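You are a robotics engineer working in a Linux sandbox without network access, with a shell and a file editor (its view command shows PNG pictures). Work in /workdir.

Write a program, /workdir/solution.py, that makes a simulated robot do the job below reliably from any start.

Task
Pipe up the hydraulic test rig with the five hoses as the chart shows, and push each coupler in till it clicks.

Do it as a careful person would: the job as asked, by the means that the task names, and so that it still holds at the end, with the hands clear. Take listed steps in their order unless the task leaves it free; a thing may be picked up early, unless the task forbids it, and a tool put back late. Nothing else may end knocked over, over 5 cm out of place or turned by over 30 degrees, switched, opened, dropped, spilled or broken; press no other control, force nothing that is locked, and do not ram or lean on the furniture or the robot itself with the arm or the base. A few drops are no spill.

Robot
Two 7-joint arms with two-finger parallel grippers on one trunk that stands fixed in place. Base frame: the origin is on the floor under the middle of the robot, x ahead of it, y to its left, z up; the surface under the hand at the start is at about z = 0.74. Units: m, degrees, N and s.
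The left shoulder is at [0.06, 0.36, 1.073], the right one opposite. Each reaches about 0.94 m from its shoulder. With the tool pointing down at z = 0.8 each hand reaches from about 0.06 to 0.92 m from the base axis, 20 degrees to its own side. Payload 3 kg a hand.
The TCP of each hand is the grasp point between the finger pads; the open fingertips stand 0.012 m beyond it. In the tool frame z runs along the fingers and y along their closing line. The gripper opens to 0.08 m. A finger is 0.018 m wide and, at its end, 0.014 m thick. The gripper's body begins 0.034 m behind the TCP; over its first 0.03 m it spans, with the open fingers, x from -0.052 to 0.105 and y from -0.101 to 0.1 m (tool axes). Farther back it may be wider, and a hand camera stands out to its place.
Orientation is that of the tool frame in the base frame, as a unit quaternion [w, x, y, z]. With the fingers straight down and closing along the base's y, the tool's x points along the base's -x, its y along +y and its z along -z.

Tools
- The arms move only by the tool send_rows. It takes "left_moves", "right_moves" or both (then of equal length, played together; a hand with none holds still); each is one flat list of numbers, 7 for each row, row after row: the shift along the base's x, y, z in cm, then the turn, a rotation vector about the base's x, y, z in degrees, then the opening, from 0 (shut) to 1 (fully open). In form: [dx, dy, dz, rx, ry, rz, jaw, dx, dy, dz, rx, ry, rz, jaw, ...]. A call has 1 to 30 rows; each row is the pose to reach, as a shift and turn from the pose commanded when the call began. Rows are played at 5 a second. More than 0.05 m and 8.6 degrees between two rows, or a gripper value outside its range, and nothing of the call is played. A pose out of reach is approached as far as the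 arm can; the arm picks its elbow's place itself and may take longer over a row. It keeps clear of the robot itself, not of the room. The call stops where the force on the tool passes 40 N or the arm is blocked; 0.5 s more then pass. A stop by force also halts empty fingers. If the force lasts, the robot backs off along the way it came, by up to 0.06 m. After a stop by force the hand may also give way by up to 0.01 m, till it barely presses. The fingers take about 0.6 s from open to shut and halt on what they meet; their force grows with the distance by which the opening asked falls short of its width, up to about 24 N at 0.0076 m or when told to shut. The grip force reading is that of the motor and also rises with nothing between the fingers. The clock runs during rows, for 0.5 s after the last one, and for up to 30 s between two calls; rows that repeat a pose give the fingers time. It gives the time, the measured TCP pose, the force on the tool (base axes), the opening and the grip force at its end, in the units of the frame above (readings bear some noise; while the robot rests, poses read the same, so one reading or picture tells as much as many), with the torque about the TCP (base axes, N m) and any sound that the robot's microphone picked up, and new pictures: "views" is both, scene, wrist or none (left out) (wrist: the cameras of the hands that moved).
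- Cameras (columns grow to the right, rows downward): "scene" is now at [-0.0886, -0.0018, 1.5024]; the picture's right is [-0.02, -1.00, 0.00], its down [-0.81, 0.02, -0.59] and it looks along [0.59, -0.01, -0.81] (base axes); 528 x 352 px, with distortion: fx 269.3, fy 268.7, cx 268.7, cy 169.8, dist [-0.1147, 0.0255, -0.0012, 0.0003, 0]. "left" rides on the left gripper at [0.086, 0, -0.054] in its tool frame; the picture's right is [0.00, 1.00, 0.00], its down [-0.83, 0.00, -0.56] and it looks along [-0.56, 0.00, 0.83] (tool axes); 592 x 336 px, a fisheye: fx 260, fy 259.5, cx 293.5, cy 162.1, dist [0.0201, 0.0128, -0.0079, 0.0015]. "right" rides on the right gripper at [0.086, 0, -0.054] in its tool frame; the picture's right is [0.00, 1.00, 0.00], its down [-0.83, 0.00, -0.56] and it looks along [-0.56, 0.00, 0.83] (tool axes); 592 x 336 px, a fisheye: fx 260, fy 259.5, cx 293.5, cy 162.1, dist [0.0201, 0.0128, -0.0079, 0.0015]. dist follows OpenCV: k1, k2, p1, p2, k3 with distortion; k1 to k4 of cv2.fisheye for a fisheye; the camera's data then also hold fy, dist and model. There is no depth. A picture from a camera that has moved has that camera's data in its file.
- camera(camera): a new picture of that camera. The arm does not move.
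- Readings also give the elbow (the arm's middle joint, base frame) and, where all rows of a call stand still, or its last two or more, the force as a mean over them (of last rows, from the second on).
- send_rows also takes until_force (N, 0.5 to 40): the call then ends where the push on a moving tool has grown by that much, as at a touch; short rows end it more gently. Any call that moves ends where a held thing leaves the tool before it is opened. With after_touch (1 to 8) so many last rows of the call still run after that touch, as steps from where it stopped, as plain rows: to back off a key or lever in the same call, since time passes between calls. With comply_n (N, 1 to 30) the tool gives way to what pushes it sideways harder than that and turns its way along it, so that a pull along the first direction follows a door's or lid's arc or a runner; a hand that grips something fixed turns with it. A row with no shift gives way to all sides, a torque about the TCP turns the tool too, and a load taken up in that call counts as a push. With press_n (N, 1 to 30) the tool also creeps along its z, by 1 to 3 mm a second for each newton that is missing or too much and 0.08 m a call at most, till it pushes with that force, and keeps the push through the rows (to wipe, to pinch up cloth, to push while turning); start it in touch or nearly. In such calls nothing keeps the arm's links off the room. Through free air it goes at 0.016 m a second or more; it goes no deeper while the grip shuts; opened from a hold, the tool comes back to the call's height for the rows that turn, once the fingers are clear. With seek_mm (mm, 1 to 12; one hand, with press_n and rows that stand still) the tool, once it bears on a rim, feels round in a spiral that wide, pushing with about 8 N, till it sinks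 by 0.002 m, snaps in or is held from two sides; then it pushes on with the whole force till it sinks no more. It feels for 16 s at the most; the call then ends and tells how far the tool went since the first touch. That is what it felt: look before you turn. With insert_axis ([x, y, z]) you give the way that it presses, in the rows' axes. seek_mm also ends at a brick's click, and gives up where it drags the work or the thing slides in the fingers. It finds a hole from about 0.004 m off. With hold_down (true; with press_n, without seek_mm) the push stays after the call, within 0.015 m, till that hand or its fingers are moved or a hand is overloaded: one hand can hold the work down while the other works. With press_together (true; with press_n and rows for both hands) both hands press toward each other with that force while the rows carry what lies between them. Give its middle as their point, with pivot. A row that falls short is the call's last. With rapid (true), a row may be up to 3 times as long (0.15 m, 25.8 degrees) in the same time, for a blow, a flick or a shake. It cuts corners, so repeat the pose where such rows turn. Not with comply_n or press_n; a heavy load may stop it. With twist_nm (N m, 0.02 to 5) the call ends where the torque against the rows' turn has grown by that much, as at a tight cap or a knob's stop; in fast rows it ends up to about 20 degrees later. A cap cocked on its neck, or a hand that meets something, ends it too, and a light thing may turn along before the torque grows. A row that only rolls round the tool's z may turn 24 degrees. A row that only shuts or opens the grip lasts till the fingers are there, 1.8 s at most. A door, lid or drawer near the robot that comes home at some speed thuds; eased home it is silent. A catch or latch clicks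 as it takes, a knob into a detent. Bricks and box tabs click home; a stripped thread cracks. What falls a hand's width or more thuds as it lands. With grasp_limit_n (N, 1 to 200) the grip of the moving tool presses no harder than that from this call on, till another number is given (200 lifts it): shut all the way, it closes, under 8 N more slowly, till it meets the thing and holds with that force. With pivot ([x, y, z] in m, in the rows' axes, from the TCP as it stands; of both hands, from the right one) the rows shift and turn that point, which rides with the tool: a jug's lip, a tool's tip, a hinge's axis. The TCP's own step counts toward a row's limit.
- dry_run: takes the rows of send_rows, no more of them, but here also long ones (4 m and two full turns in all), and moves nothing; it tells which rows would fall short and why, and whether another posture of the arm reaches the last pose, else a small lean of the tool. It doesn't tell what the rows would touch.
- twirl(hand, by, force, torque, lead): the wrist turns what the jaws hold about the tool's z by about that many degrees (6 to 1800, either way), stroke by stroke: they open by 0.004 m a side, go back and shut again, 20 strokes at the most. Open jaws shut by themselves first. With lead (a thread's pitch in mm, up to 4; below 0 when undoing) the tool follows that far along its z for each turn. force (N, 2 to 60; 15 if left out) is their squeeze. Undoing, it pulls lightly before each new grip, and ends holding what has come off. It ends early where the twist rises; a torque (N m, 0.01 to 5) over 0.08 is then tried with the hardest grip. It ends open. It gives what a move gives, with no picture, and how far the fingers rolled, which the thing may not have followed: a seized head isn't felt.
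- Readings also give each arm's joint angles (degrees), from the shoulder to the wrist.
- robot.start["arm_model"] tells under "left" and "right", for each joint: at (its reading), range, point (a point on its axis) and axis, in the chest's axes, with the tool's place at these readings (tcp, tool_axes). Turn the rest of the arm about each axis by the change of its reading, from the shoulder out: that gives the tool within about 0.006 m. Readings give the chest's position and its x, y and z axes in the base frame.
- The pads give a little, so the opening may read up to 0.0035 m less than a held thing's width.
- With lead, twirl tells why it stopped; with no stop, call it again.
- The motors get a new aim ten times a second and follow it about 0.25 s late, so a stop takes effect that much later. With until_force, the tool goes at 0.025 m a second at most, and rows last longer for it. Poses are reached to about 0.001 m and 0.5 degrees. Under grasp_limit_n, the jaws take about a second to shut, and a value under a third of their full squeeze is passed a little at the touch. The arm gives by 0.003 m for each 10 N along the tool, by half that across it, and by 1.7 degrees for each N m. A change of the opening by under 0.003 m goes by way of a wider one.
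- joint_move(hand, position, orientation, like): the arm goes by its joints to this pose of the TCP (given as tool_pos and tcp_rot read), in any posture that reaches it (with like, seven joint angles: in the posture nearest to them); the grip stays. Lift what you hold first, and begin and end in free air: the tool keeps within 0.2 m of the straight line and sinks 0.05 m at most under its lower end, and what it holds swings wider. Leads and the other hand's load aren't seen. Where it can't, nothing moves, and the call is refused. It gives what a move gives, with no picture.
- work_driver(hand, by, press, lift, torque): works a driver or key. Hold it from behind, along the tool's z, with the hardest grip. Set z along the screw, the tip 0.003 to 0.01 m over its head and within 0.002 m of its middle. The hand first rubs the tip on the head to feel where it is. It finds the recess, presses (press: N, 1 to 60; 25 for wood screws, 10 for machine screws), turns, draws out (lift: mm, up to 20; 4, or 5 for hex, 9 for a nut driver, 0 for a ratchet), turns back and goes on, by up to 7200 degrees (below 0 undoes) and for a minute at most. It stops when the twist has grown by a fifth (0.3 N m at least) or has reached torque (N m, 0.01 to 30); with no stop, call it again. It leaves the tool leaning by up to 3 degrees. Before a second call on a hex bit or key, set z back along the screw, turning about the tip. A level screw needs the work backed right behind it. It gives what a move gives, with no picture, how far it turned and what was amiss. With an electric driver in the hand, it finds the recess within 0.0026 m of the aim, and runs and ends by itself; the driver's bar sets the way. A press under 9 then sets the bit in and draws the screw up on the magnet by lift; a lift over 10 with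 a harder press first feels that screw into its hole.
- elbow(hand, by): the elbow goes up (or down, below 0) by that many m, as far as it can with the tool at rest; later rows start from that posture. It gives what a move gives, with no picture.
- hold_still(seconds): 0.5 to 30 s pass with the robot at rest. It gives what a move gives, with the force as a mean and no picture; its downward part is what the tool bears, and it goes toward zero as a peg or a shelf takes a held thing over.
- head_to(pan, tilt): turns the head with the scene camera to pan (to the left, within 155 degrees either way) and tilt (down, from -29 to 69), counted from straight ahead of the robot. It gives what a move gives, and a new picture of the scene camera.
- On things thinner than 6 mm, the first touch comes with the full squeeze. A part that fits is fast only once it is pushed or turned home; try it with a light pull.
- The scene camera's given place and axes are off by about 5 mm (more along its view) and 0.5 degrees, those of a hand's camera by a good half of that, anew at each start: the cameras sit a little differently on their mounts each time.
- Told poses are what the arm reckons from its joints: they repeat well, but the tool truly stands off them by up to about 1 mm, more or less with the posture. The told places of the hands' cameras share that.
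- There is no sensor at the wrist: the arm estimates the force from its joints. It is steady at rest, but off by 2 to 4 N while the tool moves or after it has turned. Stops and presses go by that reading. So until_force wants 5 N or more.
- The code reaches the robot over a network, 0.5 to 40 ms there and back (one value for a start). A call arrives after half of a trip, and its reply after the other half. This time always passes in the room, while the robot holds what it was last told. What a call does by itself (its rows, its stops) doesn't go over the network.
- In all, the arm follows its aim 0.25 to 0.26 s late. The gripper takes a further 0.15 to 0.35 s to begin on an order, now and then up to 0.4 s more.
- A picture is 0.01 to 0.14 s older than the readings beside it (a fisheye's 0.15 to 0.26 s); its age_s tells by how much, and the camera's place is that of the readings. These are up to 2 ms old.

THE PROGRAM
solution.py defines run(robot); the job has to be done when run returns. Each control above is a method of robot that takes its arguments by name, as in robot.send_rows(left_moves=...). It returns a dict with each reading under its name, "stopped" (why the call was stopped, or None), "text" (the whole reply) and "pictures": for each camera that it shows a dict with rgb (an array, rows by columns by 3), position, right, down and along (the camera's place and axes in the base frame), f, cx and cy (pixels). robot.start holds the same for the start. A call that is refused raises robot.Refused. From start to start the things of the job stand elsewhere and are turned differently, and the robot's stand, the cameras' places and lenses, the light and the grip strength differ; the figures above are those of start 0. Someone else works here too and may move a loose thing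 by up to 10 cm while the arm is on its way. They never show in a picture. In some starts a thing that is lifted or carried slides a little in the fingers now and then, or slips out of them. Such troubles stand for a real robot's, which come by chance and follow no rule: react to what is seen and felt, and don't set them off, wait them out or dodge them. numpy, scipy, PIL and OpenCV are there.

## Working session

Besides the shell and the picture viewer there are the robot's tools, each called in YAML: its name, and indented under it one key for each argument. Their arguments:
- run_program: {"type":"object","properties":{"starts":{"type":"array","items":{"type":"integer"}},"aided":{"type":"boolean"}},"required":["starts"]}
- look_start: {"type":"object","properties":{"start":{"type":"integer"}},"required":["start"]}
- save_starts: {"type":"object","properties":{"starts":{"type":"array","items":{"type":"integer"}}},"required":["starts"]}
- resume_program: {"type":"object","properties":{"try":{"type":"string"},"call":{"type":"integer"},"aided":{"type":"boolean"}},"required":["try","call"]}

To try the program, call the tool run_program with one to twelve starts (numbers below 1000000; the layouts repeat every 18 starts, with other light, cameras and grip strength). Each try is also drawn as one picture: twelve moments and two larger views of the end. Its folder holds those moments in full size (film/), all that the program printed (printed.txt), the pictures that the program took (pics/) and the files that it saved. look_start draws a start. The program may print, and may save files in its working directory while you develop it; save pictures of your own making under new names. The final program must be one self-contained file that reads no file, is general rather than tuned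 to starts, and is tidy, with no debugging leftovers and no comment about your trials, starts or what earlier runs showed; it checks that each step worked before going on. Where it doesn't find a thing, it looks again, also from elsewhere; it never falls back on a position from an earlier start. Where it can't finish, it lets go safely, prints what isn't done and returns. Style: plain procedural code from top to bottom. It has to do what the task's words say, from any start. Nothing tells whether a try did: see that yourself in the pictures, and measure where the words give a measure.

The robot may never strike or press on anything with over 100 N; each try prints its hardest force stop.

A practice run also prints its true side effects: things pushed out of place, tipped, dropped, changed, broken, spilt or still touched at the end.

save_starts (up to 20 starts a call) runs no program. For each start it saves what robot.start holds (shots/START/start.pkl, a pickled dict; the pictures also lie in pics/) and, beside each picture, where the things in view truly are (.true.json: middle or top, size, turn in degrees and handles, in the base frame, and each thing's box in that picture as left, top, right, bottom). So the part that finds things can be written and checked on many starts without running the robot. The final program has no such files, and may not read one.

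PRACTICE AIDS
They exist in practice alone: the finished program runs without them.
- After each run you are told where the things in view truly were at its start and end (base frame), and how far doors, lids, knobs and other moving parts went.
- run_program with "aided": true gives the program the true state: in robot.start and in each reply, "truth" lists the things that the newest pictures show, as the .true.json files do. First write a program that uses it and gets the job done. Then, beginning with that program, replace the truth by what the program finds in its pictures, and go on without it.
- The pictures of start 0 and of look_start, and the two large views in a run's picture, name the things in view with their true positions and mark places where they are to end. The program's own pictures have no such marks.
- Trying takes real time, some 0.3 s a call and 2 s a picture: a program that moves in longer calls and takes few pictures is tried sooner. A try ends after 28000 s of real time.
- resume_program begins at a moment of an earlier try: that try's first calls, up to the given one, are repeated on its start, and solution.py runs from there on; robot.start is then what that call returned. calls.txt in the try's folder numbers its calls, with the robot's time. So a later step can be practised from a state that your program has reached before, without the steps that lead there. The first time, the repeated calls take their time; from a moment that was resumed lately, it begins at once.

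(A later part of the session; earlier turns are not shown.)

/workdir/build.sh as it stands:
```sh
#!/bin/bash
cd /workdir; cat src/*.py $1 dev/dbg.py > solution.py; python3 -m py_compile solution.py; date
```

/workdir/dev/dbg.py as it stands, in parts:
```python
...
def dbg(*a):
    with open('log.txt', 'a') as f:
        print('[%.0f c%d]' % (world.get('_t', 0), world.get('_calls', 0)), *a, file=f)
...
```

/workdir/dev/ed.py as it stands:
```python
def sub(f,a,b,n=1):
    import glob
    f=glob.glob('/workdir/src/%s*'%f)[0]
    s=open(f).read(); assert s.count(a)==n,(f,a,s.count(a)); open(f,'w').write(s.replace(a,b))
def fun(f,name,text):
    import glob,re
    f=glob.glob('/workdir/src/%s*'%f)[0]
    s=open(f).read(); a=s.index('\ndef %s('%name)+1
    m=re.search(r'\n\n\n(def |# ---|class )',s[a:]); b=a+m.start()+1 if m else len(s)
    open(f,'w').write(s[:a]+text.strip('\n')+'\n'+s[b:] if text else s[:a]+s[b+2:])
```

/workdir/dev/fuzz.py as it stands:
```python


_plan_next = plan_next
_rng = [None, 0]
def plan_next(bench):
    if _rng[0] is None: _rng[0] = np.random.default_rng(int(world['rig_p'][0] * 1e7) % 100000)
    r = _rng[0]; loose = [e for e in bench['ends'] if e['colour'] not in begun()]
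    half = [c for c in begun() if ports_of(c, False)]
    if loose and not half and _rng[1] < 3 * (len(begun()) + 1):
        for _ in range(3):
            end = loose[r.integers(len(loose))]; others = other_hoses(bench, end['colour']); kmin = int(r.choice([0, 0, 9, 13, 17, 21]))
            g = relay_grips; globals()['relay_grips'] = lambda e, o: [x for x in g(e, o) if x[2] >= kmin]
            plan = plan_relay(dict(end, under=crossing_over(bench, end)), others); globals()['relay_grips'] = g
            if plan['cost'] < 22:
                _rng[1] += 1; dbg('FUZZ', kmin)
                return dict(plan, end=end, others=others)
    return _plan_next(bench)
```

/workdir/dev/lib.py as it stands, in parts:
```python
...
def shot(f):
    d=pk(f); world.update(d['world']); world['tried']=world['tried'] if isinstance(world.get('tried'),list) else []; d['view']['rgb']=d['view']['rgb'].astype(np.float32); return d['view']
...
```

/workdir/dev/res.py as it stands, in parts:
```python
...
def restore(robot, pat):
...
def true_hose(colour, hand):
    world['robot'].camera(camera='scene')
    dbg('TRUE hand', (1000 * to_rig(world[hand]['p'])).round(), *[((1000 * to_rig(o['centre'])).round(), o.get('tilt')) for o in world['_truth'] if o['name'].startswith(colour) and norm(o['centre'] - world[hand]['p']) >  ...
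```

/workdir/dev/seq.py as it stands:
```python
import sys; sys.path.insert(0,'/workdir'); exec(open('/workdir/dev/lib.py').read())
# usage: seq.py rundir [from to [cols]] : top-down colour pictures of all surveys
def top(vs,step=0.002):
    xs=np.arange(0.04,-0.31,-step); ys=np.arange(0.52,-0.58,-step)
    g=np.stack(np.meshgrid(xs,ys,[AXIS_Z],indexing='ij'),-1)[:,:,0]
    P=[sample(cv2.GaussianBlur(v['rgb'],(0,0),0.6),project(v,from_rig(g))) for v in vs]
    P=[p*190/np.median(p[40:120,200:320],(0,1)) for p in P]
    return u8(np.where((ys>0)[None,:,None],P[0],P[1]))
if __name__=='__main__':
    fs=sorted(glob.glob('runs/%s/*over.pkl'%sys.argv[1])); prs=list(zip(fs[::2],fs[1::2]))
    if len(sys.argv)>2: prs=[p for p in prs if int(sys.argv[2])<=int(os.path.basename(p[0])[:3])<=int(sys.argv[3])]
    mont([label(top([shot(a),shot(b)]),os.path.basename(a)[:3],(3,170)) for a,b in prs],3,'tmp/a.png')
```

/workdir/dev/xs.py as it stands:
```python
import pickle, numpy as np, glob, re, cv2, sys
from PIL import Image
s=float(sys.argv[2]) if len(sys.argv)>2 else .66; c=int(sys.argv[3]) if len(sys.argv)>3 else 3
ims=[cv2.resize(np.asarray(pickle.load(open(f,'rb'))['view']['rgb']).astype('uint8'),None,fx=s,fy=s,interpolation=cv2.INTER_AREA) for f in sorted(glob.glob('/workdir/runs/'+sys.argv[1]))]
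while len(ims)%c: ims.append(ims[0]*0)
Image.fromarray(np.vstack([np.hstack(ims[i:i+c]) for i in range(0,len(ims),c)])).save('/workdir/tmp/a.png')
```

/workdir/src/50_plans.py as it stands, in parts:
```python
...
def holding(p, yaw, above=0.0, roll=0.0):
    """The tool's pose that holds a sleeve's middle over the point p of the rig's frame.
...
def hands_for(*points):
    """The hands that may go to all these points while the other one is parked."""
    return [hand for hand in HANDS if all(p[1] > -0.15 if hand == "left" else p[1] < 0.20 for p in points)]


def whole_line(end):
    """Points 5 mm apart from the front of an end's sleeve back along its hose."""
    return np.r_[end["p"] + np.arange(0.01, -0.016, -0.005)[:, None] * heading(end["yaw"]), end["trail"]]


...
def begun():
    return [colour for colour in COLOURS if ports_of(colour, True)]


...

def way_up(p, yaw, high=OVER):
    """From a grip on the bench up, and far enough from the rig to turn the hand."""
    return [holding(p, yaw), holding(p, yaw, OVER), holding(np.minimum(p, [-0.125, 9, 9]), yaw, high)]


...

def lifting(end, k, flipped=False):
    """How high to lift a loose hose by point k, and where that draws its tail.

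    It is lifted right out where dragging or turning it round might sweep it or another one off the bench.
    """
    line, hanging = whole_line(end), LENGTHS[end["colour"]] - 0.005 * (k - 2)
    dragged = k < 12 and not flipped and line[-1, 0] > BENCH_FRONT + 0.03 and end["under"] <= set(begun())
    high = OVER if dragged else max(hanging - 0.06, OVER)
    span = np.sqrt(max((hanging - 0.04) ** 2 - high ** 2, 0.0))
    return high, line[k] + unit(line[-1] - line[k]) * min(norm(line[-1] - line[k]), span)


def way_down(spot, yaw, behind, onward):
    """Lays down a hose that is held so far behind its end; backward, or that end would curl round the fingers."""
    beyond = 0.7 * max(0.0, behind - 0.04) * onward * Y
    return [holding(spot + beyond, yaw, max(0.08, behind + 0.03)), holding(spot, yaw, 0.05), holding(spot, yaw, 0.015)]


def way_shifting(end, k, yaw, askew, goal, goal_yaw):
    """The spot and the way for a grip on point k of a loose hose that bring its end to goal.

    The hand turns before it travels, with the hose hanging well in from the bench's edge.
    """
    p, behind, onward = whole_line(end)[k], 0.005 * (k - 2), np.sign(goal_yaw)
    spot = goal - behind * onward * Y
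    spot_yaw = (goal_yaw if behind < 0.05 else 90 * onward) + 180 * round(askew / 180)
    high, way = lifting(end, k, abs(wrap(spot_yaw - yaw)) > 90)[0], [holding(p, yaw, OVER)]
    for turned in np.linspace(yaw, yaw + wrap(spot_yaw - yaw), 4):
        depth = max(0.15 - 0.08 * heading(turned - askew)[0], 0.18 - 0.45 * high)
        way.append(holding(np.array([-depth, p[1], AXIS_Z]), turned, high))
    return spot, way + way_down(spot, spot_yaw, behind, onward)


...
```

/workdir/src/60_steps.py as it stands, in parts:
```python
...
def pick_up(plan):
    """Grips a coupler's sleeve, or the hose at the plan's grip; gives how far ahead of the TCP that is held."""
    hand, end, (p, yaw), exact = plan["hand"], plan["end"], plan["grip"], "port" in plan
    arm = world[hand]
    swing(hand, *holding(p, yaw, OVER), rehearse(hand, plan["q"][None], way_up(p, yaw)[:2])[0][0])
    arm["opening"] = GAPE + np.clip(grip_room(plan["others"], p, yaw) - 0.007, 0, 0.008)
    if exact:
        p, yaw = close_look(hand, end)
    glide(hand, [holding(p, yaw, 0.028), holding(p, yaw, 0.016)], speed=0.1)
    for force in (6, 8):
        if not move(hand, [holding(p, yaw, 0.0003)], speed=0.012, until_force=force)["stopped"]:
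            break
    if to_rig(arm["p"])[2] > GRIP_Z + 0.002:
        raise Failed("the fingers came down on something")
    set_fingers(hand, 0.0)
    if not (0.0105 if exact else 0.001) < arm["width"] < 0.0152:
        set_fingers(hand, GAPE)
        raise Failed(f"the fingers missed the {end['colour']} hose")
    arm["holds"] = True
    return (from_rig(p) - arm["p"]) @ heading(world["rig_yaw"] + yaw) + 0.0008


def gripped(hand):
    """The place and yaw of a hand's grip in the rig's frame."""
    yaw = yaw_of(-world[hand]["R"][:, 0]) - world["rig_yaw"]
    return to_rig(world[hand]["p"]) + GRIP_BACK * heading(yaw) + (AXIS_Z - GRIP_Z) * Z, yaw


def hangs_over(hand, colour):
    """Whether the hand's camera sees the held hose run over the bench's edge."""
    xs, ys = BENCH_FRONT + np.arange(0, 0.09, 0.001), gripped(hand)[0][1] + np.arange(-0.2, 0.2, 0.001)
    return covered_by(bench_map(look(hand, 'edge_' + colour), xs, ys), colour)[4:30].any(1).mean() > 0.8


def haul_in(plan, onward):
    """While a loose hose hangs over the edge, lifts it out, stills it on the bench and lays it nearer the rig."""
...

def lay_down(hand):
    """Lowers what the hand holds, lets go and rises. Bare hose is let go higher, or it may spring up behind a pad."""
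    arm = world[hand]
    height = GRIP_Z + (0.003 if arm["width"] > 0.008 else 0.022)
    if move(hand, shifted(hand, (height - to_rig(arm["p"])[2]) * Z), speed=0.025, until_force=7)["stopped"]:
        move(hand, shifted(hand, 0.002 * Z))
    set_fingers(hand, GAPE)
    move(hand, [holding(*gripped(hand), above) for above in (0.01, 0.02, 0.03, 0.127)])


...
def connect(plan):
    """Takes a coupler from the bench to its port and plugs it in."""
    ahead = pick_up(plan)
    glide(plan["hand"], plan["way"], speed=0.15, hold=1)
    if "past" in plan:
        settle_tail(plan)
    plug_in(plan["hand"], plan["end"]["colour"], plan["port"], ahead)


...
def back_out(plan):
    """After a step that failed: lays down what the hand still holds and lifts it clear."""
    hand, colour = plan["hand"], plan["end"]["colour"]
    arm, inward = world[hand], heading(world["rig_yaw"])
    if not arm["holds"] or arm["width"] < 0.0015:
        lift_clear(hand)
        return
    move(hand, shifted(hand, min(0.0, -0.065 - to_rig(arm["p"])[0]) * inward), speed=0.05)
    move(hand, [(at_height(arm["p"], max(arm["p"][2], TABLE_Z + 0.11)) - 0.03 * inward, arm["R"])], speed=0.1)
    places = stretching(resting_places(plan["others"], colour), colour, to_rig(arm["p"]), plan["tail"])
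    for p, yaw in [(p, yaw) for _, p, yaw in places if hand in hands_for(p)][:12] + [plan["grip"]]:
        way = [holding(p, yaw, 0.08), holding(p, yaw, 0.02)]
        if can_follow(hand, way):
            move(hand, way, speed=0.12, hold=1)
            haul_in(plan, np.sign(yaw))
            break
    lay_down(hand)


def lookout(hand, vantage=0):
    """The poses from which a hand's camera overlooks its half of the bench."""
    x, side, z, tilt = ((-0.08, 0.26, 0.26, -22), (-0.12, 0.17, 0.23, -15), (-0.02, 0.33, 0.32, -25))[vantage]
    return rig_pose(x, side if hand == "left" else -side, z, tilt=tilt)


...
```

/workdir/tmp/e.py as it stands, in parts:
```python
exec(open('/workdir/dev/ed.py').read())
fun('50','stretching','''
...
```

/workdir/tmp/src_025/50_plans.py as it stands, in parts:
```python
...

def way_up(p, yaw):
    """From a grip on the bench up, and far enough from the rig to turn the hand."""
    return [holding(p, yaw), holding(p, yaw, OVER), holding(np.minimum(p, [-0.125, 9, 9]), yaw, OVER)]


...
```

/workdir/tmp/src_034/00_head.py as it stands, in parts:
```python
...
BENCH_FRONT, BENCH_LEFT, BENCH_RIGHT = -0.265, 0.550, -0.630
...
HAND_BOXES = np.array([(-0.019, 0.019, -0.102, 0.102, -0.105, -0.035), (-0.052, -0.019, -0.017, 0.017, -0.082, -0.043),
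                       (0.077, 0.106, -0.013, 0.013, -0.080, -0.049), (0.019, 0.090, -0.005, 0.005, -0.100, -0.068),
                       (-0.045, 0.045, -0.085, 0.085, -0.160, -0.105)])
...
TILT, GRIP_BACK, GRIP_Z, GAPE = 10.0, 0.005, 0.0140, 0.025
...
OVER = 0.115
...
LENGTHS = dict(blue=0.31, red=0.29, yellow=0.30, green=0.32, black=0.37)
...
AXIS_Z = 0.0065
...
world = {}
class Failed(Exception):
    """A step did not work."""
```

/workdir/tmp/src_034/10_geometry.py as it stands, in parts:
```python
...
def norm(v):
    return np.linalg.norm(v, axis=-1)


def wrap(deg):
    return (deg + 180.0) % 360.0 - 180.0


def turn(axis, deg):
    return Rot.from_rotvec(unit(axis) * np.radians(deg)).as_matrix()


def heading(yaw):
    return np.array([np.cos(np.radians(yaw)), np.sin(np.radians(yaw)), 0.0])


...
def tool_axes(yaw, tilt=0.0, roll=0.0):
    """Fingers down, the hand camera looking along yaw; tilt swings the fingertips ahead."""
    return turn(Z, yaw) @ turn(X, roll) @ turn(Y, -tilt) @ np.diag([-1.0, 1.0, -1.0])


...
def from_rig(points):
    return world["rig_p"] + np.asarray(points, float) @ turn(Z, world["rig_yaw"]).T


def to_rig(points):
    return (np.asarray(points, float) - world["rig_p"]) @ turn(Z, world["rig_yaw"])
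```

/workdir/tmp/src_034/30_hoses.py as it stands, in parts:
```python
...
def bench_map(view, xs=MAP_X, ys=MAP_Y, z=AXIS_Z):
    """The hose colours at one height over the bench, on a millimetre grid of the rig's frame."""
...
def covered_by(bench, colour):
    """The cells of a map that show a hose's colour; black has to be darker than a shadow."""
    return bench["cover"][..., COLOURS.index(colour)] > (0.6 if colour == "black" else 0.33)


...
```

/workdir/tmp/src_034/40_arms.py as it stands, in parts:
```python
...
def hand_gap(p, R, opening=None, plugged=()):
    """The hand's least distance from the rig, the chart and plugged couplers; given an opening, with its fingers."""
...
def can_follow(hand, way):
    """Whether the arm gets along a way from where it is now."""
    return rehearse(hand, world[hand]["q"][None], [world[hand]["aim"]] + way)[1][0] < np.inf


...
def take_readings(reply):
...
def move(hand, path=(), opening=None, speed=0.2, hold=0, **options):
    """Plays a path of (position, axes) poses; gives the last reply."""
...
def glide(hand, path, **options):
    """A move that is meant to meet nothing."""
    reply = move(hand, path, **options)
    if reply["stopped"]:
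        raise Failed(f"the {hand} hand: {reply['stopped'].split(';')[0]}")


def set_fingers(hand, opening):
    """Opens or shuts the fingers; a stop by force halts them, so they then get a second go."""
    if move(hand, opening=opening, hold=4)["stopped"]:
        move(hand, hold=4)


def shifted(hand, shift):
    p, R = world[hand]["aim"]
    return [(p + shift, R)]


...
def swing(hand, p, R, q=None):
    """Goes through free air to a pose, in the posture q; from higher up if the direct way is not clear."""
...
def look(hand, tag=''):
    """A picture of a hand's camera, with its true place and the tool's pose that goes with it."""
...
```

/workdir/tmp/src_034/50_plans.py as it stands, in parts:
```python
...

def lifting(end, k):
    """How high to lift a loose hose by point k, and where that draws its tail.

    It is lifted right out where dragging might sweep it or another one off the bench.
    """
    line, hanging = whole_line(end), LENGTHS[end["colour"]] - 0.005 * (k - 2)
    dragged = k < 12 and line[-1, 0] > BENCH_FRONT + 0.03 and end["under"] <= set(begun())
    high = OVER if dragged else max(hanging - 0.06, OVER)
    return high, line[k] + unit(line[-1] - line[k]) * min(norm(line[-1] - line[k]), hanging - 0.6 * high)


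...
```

View /workdir/tmp/a.png

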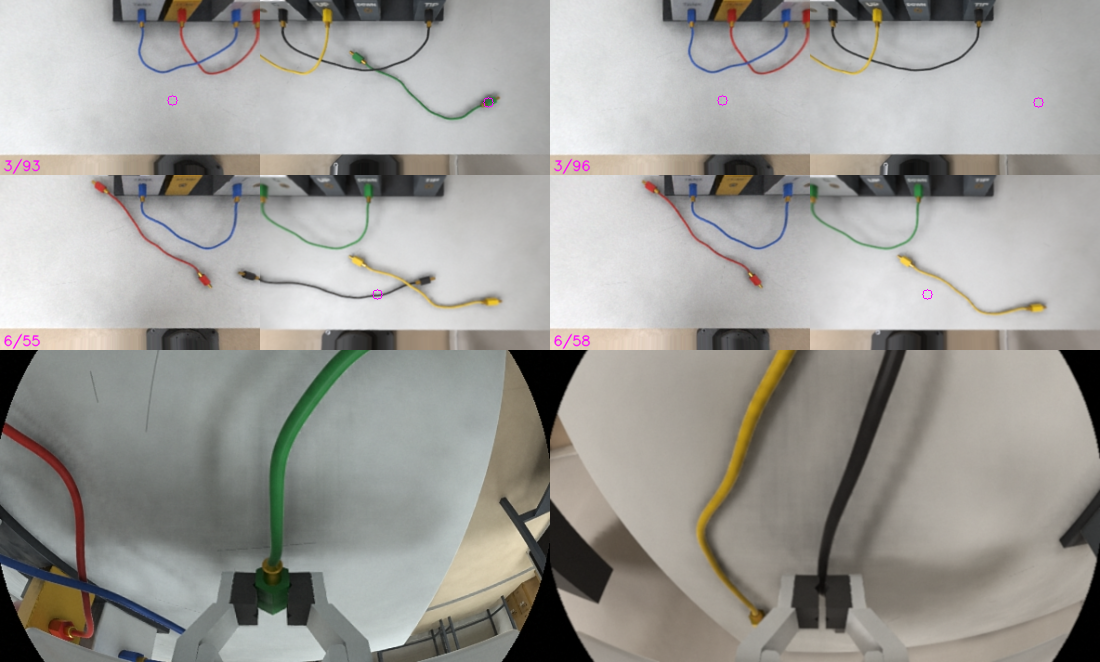

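```bash
cd /workdir && awk '/PLAN 55 /,/pic 58 over/' runs/054_start6/log.txt | grep -v option| cut -c1-110; cat > tmp/x.py <<'E'

def run(robot):
    restore(robot, '054_start6/057_edge_black'); take_readings(robot.start)
    h='right'; col='black'
    true_hose(col,h); true_hose('green',h)
    p,yaw=gripped(h)
    for up,t in ((0.06,-25),(0.09,-35),(0.09,-50)):
        tcp,R=holding(p,yaw,up); way=[(tcp,R@turn(Y,t-TILT))]
        way=[(tcp,tool_axes(world['rig_yaw']+yaw,t))]
        dbg('TRUE',t,can_follow(h,way))
        if can_follow(h,way): move(h,way,hold=1); true_hose(col,h); look(h,'x')
    swing('left',*lookout('left',1)); look('left','x')
E
./build.sh "dev/res.py tmp/x.py"; python3 - <<'E'
import re,glob
n=0
for f in sorted(glob.glob('/workdir/runs/0[23][02345]_start*/log.txt')):
    if int(f.split('/')[-2][:3]) not in (24,25,30): continue
    L=[l for l in open(f) if re.search('ENDS|PLAN',l)]; n+=1; out=[]
    for i,l in enumerate(L):
        m=re.search(r'PLAN \d+ relay (\w)\w+ (\w+) \[\s*(\S+)\s+(\S+?)\s*\] at (-?\d+),(-?\d+)',l)
        if m and L[i-1].count(m[2][:3])==2:
            E=lambda l:sorted(int(y) for x,y in re.findall(m[2][:3]+r'\((-?\d+),(-?\d+)',l))
            out.append('%s%d:%s>%s'%(m[2][:3],((float(m[3])*1000-int(m[5]))**2+(float(m[4])*1000-int(m[6]))**2)**.5,m[6],','.join(map(str,E(L[i+1])))))
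    if out: print(int(f.split('start')[1].split('/')[0])%18,*out)
print(n)
E
```

```text
[475 c265] PLAN 55 relay right black [-0.17  -0.329] at -198,-239,-80 far [-0.163  0.004] cost 11.4
[480 c266]    . joint l [-101.1, 502.6, 280.2] F [-1.0, 0.0, -0.1] w 0.0 25.9 q -19 6 -2 117 -3 67 -19 
[483 c267]    . joint r [-199.3, -234.9, 129.1] F [-0.6, -0.5, -0.5] w 0.0 26.6 q 108 26 -76 146 28 35 88 
[485 c268]    . send_ r [-199.1, -234.3, 29.7] F [-0.3, 0.9, -0.9] w 0.033 0.0 q 83 35 -46 142 44 24 79 
[487 c269]    . send_ r [-199.1, -234.2, 14.0] F [-0.7, -0.4, -0.2] w 0.033 0.0 q 80 37 -42 141 46 22 78 
[488 c270]    . send_ r [-199.1, -234.2, 14.0] F [-0.5, -0.5, 0.0] w 0.0027 33.9 q 80 37 -42 141 46 22 78 
[493 c271]    . send_ r [-160.3, -359.7, 46.4] F [-0.7, -0.1, -0.8] w 0.0027 34.1 q 66 32 -48 144 39 22 76 
[494 c272]    . send_ r [-160.2, -360.1, 28.8] F [-0.3, -0.7, -0.1] w 0.0027 33.8 q 63 34 -43 142 41 20 74 
[494 c273] pic 57 edge_black right
[495 c274]    . send_ r [-160.1, -360.1, 36.4] F [0.5, -0.2, -0.6] w 0.0027 33.8 q 64 33 -45 143 40 21 74 
[497 c275]    . send_ r [-160.1, -360.1, 36.4] F [0.4, -0.1, -0.3] w 0.0248 0.1 q 64 33 -45 143 40 21 74 
[499 c276]    . send_ r [-160.3, -359.6, 163.3] F [0.4, 0.8, -0.5] w 0.0248 0.1 q 101 21 -88 146 20 36 86  hea
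[502 c277]    . joint r [-80.1, -260.3, 260.5] F [0.4, -2.1, 2.9] w 0.0248 0.1 q 14 16 2 106 5 80 13 
[504 c278]    . send_ r [-79.6, -260.4, 260.8] F [0.8, -2.2, 3.1] w 0.0 26.5 q 14 16 1 106 5 80 13 
[505 c279]    . joint l [-80.0, 260.3, 259.7] F [-3.3, 1.7, 0.1] w 0.0 26.2 q 3 12 1 110 1 79 4 
[505 c280] pic 58 over left
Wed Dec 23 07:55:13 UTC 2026
9 red1:370>-100,109
10 gre0:423>-142,122
11 gre1:-8>-183,113
12 bla1:-353>-382,-61 gre1:307>-142,28 gre0:-142>-140,38 gre1:-140>-182,41 gre83:1>-181,98
13 yel0:-433>-148,60
14 yel1:-358>14,144
16 gre1:306>-142,-10
17 red74:19>12,160
1 gre0:346>-136,37 red1:390>-57,142
2 gre1:393>-149
4 yel34:-287>-78,182
5 yel34:-265>-63,181
6 gre1:261>-139,-59 red1:362>99,114
8 gre1:433>-140,99 gre1:-138>-227,65 gre0:-227>-186,56
9 yel0:-400>-100,99 red1:371>-97,117
10 gre1:426>-138,124 yel1:-462>-184,19
11 yel10:-397>-91,101
12 gre73:-6>127 bla182:-182>-295,-48 bla110:-59>-218,-12
13 yel1:-431>-149,59
14 gre74:-22>-17,219
15 gre35:154>-172,20
17 gre1:281>-146,-19
1 gre1:345>-140,39 red0:391>-54,163
2 gre0:396>-139,110
6 red0:360>55,117
8 gre1:432>-145,163
10 gre1:422>-138,124
8 gre0:317>-144,76
33
```

resume_program:
  try: "054_start6"
  call: 273
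  aided: true

```text
start 6: the program ran to its end; ended at 501 s after 13 calls; force stops 0; side effects: black hose is still touched; picture: runs/055_start6/film.png
truly, at the start (base frame, m): blue hose middle [0.415, 0.248, 0.744]; blue hose coupler middle [0.414, 0.398, 0.746], turned 54.0 degrees; blue hose coupler middle [0.417, 0.098, 0.746], turned 58.0 degrees; red hose middle [0.647, 0.291, 0.746]; red hose coupler middle [0.71, 0.417, 0.746], turned -31.0 degrees; red hose coupler middle [0.607, 0.157, 0.746], turned 125.0 degrees; yellow hose middle [0.559, -0.122, 0.744]; yellow hose coupler middle [0.608, 0.014, 0.746], turned 41.0 degrees; yellow hose coupler middle [0.509, -0.258, 0.746], turned 31.0 degrees; green hose middle [0.507, 0.219, 0.744]; green hose coupler middle [0.486, 0.373, 0.746], turned 56.0 degrees; green hose coupler middle [0.529, 0.066, 0.746], turned 94.0 degrees; black hose middle [0.466, -0.232, 0.744]; black hose coupler middle [0.433, -0.055, 0.746], turned 72.0 degrees; black hose coupler middle [0.498, -0.409, 0.746], turned 106.0 degrees
truly, at the end (base frame, m): blue hose middle [0.584, 0.202, 0.782]; blue hose coupler middle [0.651, 0.295, 0.79], turned -92.0 degrees; blue hose coupler middle [0.65, 0.13, 0.79], turned -102.0 degrees; red hose middle [0.58, 0.275, 0.746]; red hose coupler middle [0.678, 0.378, 0.746], turned 3.0 degrees; red hose coupler middle [0.49, 0.168, 0.746], turned 74.0 degrees; yellow hose middle [0.471, -0.264, 0.744]; yellow hose coupler middle [0.531, -0.133, 0.746], turned -2.0 degrees; yellow hose coupler middle [0.45, -0.404, 0.746], turned 60.0 degrees; green hose middle [0.583, -0.079, 0.779]; green hose coupler middle [0.651, 0.019, 0.79], turned -138.0 degrees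; green hose coupler middle [0.651, -0.165, 0.79], turned -75.0 degrees; black hose middle [0.449, -0.257, 0.801]; black hose coupler middle [0.372, -0.22, 0.679], turned -111.0 degrees; black hose coupler middle [0.496, -0.315, 0.759], turned 4.0 degrees; hose chart middle [0.908, -0.11, 0.873], turned -96.0 degrees
```

```bash
cd /workdir && python3 dev/xs.py '055*/*_x.pkl' .8 2; grep TRUE runs/055*/log.txt | sed 's/array//g; s/  */ /g'
```

```text
[494 c274] TRUE hand [-160. -360. 29.] (([-169., -291., 10.]), None) (([-270., -207., 5.]), 89) (([-145., -457., 6.]), 90)
[494 c275] TRUE hand [-160. -360. 29.] (([ -77., -136., 38.]), None) (([ -8., -38., 49.]), 90) (([ -9., -222., 49.]), 90)
[494 c275] TRUE -25 True
[496 c277] TRUE hand [-160. -360. 89.] (([-212., -315., 38.]), None) (([-304., -272., -74.]), 17) (([-150., -423., 11.]), 61)
[496 c278] TRUE -35 True
[497 c280] TRUE hand [-160. -360. 120.] (([-211., -316., 58.]), None) (([-290., -275., -64.]), 11) (([-163., -387., 18.]), 23)
[497 c281] TRUE -50 True
[498 c283] TRUE hand [-161. -360. 120.] (([-211., -315., 60.]), None) (([-288., -276., -62.]), 10) (([-164., -374., 18.]), 26)
```

View /workdir/tmp/a.png

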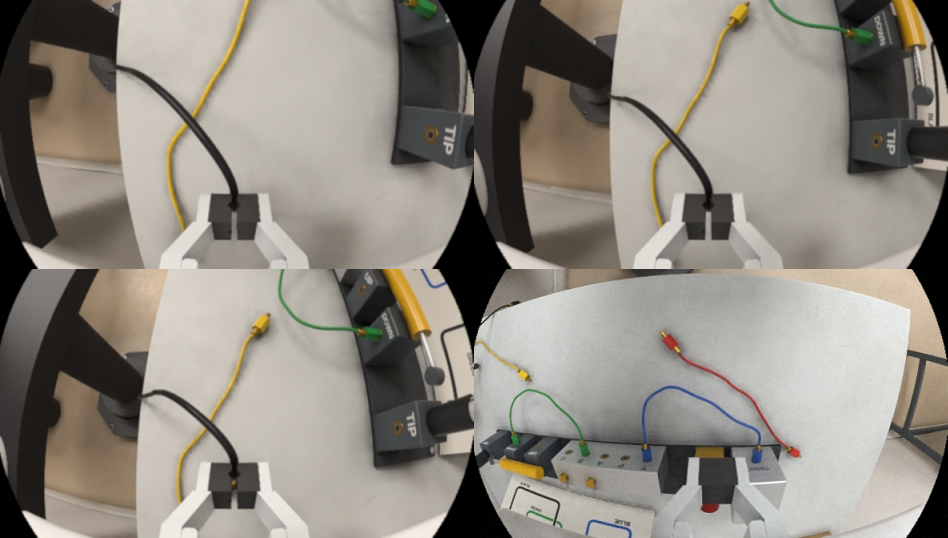

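```bash
cd /workdir && cat > dev/tails.py <<'E'
import re,glob,sys,collections
for grp in sys.argv[1:]:
    H=collections.defaultdict(list)
    for f in sorted(sum([glob.glob('/workdir/runs/%03d_start*/log.txt'%int(r)) for r in grp.split(',')],[])):
        L=[l for l in open(f) if re.search('ENDS|PLAN|NOTE hangs|FAILED',l)]
        for i,l in enumerate(L):
            m=re.search(r'PLAN \d+ relay (\w)\w+ (\w+) \[\s*(\S+)\s+(\S+?)\s*\] at (-?\d+),(-?\d+)',l)
            if m and L[i-1].count(m[2][:3])==2 and 'FAILED' not in L[i+1]:
                E=lambda l:[(int(x),int(y)) for x,y in re.findall(m[2][:3]+r'\((-?\d+),(-?\d+)',l)]
                ey=float(m[4])*1000; beh=((float(m[3])*1000-int(m[5]))**2+(ey-int(m[6]))**2)**.5
                a=E(L[i-1]); b=E(next(x for x in L[i+1:] if 'ENDS' in x)); ty=max(a,key=lambda e:abs(e[1]-ey))[1]
                if not b: H['lost'].append(int(beh)); continue
                if 'hangs' in L[i+1]: H['hauled'].append(int(beh)); continue
                mv=sum(e[1] for e in b)/len(b)-(ey+ty)/2; flip=mv*(ty-ey)>0
                tail=min(b,key=lambda e:e[1]*(1 if mv>0 else -1))
                H[('flip ' if flip else 'pull ')+('near' if beh<48 else 'far')].append(-tail[0])
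    print(grp)
    for k in sorted(H): print('  ',k,len(H[k]),*sorted(H[k]))
E
python3 dev/tails.py 22,23,24,25,30 32,34 49,54
```

```text
22,23,24,25,30
   flip far 3 173 182 202
   flip near 41 32 38 40 42 44 50 54 54 54 55 55 57 60 61 62 62 64 64 65 66 70 74 78 79 84 91 91 93 95 101 106 108 116 154 160 160 166 182 185 190 211
   pull far 5 159 167 174 175 207
   pull near 7 33 62 62 146 146 156 161
32,34
   flip far 12 71 93 101 111 112 150 169 169 171 184 185 222
   flip near 9 71 93 133 152 165 181 195 206 210
   lost 4 56 74 104 171
   pull far 52 79 87 90 107 109 113 120 134 134 141 142 156 157 158 161 164 164 168 169 170 170 171 172 172 172 173 177 178 178 181 181 181 185 186 186 188 191 192 193 196 196 196 197 202 202 202 203 204 219 229 248 249
   pull near 44 71 72 78 79 87 109 115 118 125 127 141 141 142 142 151 153 155 162 162 164 169 171 171 172 174 174 175 175 177 178 178 180 184 185 187 188 188 188 188 193 201 206 211 213
49,54
   flip far 25 44 67 135 147 151 153 154 154 156 156 161 161 163 164 172 176 182 184 187 188 195 204 208 212 213
   flip near 10 126 135 140 141 146 153 175 177 209 212
   hauled 3 1 9 64
   lost 2 1 94
   pull far 57 21 25 64 76 90 90 111 113 117 117 117 128 140 144 145 148 149 149 150 151 153 153 153 154 157 158 158 160 161 161 161 162 162 162 164 165 166 166 173 173 173 174 176 186 186 186 190 194 194 199 205 209 211 215 217 228 234
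   pull near 55 64 73 74 75 81 85 91 105 111 113 125 129 130 138 141 143 149 151 151 152 152 153 155 158 158 160 161 161 163 166 167 168 168 170 170 171 171 172 172 172 174 176 178 181 184 185 187 190 193 193 197 204 211 214 217
```

```bash
cd /workdir && python3 - <<'E'
exec(open('dev/ed.py').read())
sub('50','def lifting(end, k, flipped=False):','def lifting(end, k):')
sub('50','where dragging or turning it round might','where dragging might')
sub('50','k < 12 and not flipped and','k < 12 and')
sub('50','''def way_up(p, yaw, high=OVER):''','''def way_up(p, yaw):''')
sub('50','holding(np.minimum(p, [-0.125, 9, 9]), yaw, high)]','holding(np.minimum(p, [-0.125, 9, 9]), yaw, OVER)]')
fun('50','way_shifting','''def way_shifting(end, k, yaw, askew, goal, goal_yaw):
    """The spot and the way for a grip on point k of a loose hose that bring its end to goal.

    A hose that is lifted right out is turned before it travels, and hangs well in from the bench's edge.
    """
    p, behind, onward = whole_line(end)[k], 0.005 * (k - 2), np.sign(goal_yaw)
    spot = goal - behind * onward * Y
    spot_yaw = (goal_yaw if behind < 0.05 else 90 * onward) + 180 * round(askew / 180)
    high, way = lifting(end, k)[0], way_up(p, yaw)[1:]
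    for turned in np.linspace(yaw, yaw + wrap(spot_yaw - yaw), 4) if high > OVER else ():
        depth = max(0.16 - 0.08 * heading(turned - askew)[0], 0.18 - 0.45 * high)
        way.append(holding(np.array([-depth, p[1], AXIS_Z]), turned, high))
    return spot, way + way_down(spot, spot_yaw, behind, onward)
''')
sub('60','''    set_fingers(hand, 0.0)
    if not (0.0105 if exact else 0.001) < arm["width"] < 0.0152:
        set_fingers(hand, GAPE)
        raise Failed(f"the fingers missed the {end['colour']} hose")
    arm["holds"] = True
    return (from_rig(p) - arm["p"]) @ heading(world["rig_yaw"] + yaw) + 0.0008
''','''    for _ in range(1 if exact else 3):
        set_fingers(hand, 0.0)
        if (0.0105 if exact else 0.001) < arm["width"] < 0.0152:
            arm["holds"] = True
            return (from_rig(p) - arm["p"]) @ heading(world["rig_yaw"] + yaw) + 0.0008
        dbg('NOTE empty grip')
        set_fingers(hand, gape)
        glide(hand, shifted(hand, 0.015 * Z), speed=0.06)
    raise Failed(f"the fingers missed the {end['colour']} hose")
''')
sub('60','''    arm["opening"] = GAPE + np.clip(''','''    arm["opening"] = gape = GAPE + np.clip(''')
sub('60','''gives how far ahead of the TCP that is held."""''','''gives how far ahead of the TCP that is held.

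    Bare hose may arch over the bench, so it is also felt for higher up.
    """''')
fun('60','hangs_over','''def hangs_over(hand, colour, onward):
    """Tips the hand so that its camera looks back along the held hose: whether that runs out to the bench's edge."""
    (p, yaw), pose = gripped(hand), world[hand]["aim"]
    tipped = [(pose[0], tool_axes(world["rig_yaw"] + yaw, -tilt * onward * heading(yaw)[1])) for tilt in (45, 33, 20)]
    move(hand, [aim for aim in tipped if can_follow(hand, [aim, pose])][:1], hold=1)
    view = look(hand, 'edge_' + colour)
    move(hand, [pose])
    edge = bench_map(view, BENCH_FRONT + np.arange(0, 0.09, 0.001), p[1] + np.arange(-0.35, 0.35, 0.001))
    return covered_by(edge, colour)[6:36].any(1).mean() > 0.8
''')
fun('60','haul_in','''def way_hauling(plan, onward):
    """A way that lifts the held hose right out, stills it on the bench and stretches it out nearer the rig."""
    hand, behind = plan["hand"], norm(plan["grip"][0] - plan["end"]["p"])
    hanging, (p, yaw) = LENGTHS[plan["end"]["colour"]] - behind, gripped(hand)
    top, span = np.array([-0.13, p[1], AXIS_Z]), (hanging - 0.07) * onward * Y
    for swivel, back in itertools.product((0, 20, -20, 40, -40), (1.0, 0.5, 0.0)):
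        tail, spot = top - back * span, top + (1 - back) * span - 0.03 * X
        way = [holding(place, yaw + swivel, hanging - down)
               for place, down in ((top, 0.0), (top, 0.07), (tail, 0.01), (tail, 0.07))]
        way += way_down(spot, yaw + swivel, behind, onward)
        if hand in hands_for(tail, spot) and can_follow(hand, way):
            return way
    return None
''')
fun('60','lay_down','''def lay_down(plan, descent, onward):
    """Lowers the held hose, lets go and rises; a loose one that would slide off the bench is hauled in first.

    Bare hose is let go higher than a sleeve, or it might spring up behind a finger's pad.
    """
    hand, colour, arm = plan["hand"], plan["end"]["colour"], world[plan["hand"]]
    for _ in range(3):
        way = colour not in begun() and hangs_over(hand, colour, onward) and way_hauling(plan, onward)
        dbg('NOTE hangs over' if way is not False else 'edge ok', way is None)
        if not way or move(hand, way[:-2], speed=0.1)["stopped"]:
            break
        descent = way[-2:]
    move(hand, descent, speed=0.15)
    height = GRIP_Z + (0.003 if arm["width"] > 0.008 else 0.022)
    if move(hand, shifted(hand, (height - to_rig(arm["p"])[2]) * Z), speed=0.025, until_force=7)["stopped"]:
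        move(hand, shifted(hand, 0.002 * Z))
    set_fingers(hand, GAPE)
    move(hand, [holding(*gripped(hand), above) for above in (0.01, 0.02, 0.03, 0.127)])
''')
sub('60','''    glide(plan["hand"], plan["way"], speed=0.15, hold=1)
    haul_in(plan, plan["onward"])
    lay_down(plan["hand"])''','''    glide(plan["hand"], plan["way"][:-2], speed=0.15)
    lay_down(plan, plan["way"][-2:], plan["onward"])''')
sub('60','''        way = [holding(p, yaw, 0.08), holding(p, yaw, 0.02)]
        if can_follow(hand, way):
            move(hand, way, speed=0.12, hold=1)
            haul_in(plan, np.sign(yaw))
            break
    lay_down(hand)''','''        way = way_down(p, yaw, 0.0, np.sign(yaw))
        if can_follow(hand, way):
            break
    else:
        way = [arm["aim"]] * 3
    move(hand, way[:-2], speed=0.12)
    lay_down(plan, way[-2:], np.sign(yaw))''')
E
cat > tmp/x.py <<'E'

def run(robot):
    six = robot.start['time_s'] < 600
    restore(robot, '054_start6/057_edge_black' if six else '034_start16/041_over' ); take_readings(robot.start)
    h='right'; col='black'
    p,yaw=gripped(h); way=way_down(p,yaw,.095,-1)
    move(h,way[:1])
    lay_down(dict(hand=h,end=dict(colour=col,p=p-.095*Y),grip=(p,yaw)),way[1:],-1); true_hose(col,h)
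E
./build.sh "dev/res.py tmp/x.py"
```

```text
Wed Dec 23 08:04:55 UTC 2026
```

resume_program:
  try: "054_start6"
  call: 273
  aided: true

```text
start 6: the program ran to its end; ended at 516 s after 14 calls; force stops 0; side effects: none; picture: runs/056_start6/film.png
truly, at the start (base frame, m): blue hose middle [0.415, 0.248, 0.744]; blue hose coupler middle [0.414, 0.398, 0.746], turned 54.0 degrees; blue hose coupler middle [0.417, 0.098, 0.746], turned 58.0 degrees; red hose middle [0.647, 0.291, 0.746]; red hose coupler middle [0.71, 0.417, 0.746], turned -31.0 degrees; red hose coupler middle [0.607, 0.157, 0.746], turned 125.0 degrees; yellow hose middle [0.559, -0.122, 0.744]; yellow hose coupler middle [0.608, 0.014, 0.746], turned 41.0 degrees; yellow hose coupler middle [0.509, -0.258, 0.746], turned 31.0 degrees; green hose middle [0.507, 0.219, 0.744]; green hose coupler middle [0.486, 0.373, 0.746], turned 56.0 degrees; green hose coupler middle [0.529, 0.066, 0.746], turned 94.0 degrees; black hose middle [0.466, -0.232, 0.744]; black hose coupler middle [0.433, -0.055, 0.746], turned 72.0 degrees; black hose coupler middle [0.498, -0.409, 0.746], turned 106.0 degrees
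truly, at the end (base frame, m): blue hose middle [0.584, 0.202, 0.782]; blue hose coupler middle [0.651, 0.295, 0.79], turned -92.0 degrees; blue hose coupler middle [0.65, 0.13, 0.79], turned -102.0 degrees; red hose middle [0.58, 0.275, 0.746]; red hose coupler middle [0.678, 0.378, 0.746], turned 3.0 degrees; red hose coupler middle [0.49, 0.168, 0.746], turned 74.0 degrees; yellow hose middle [0.485, -0.263, 0.744]; yellow hose coupler middle [0.527, -0.123, 0.746], turned 93.0 degrees; yellow hose coupler middle [0.45, -0.403, 0.746], turned 22.0 degrees; green hose middle [0.583, -0.079, 0.779]; green hose coupler middle [0.651, 0.019, 0.79], turned -137.0 degrees; green hose coupler middle [0.651, -0.165, 0.79], turned -76.0 degrees; black hose middle [0.509, -0.261, 0.75]; black hose coupler middle [0.552, -0.088, 0.747], turned 157.0 degrees; black hose coupler middle [0.503, -0.436, 0.746], turned 2.0 degrees
```

```bash
cd /workdir && grep "TRUE\|NOTE\|edge ok" runs/056*/log.txt | sed 's/array//g; s/  */ /g'; python3 - <<'E'
__name__='y'; exec(open('/workdir/dev/fin.py').read())
shot('runs/054_start6/057_edge_black.pkl')
for t in (-45,45):
    for yaw in (70,90,110):
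        p,R=holding(np.array([-.16,-.32,AXIS_Z]),yaw,.08); R=tool_axes(world['rig_yaw']+yaw,t)
        c=np.array([c for b in HAND_BOXES for c in itertools.product(*b.reshape(3,2))])
        print(t,yaw,hand_gap(p,R,.0).__round__(3),to_rig(p+c@R.T)[:,2].min().round(3))
E
```

```text
[497 c277] NOTE hangs over False
[510 c282] NOTE hangs over False
[516 c287] TRUE hand [-160. -398. 163.] (([-151., -318., 9.]), None) (([-108., -145., 6.]), 90) (([-157., -493., 5.]), 90)
-45 70 0.057 0.088
-45 90 0.067 0.088
-45 110 0.082 0.088
45 70 0.087 0.054
45 90 0.066 0.054
45 110 0.053 0.054
```

```bash
cd /workdir && sed -i "s/dbg('NOTE hangs over' if way is not False else 'edge ok', way is None)/dbg('NOTE hangs over' if way or way is None else 'edge ok', 'NO WAY' * (way is None))/" src/60_steps.py && ./build.sh dev/fuzz.py
```

```text
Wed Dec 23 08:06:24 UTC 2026
```

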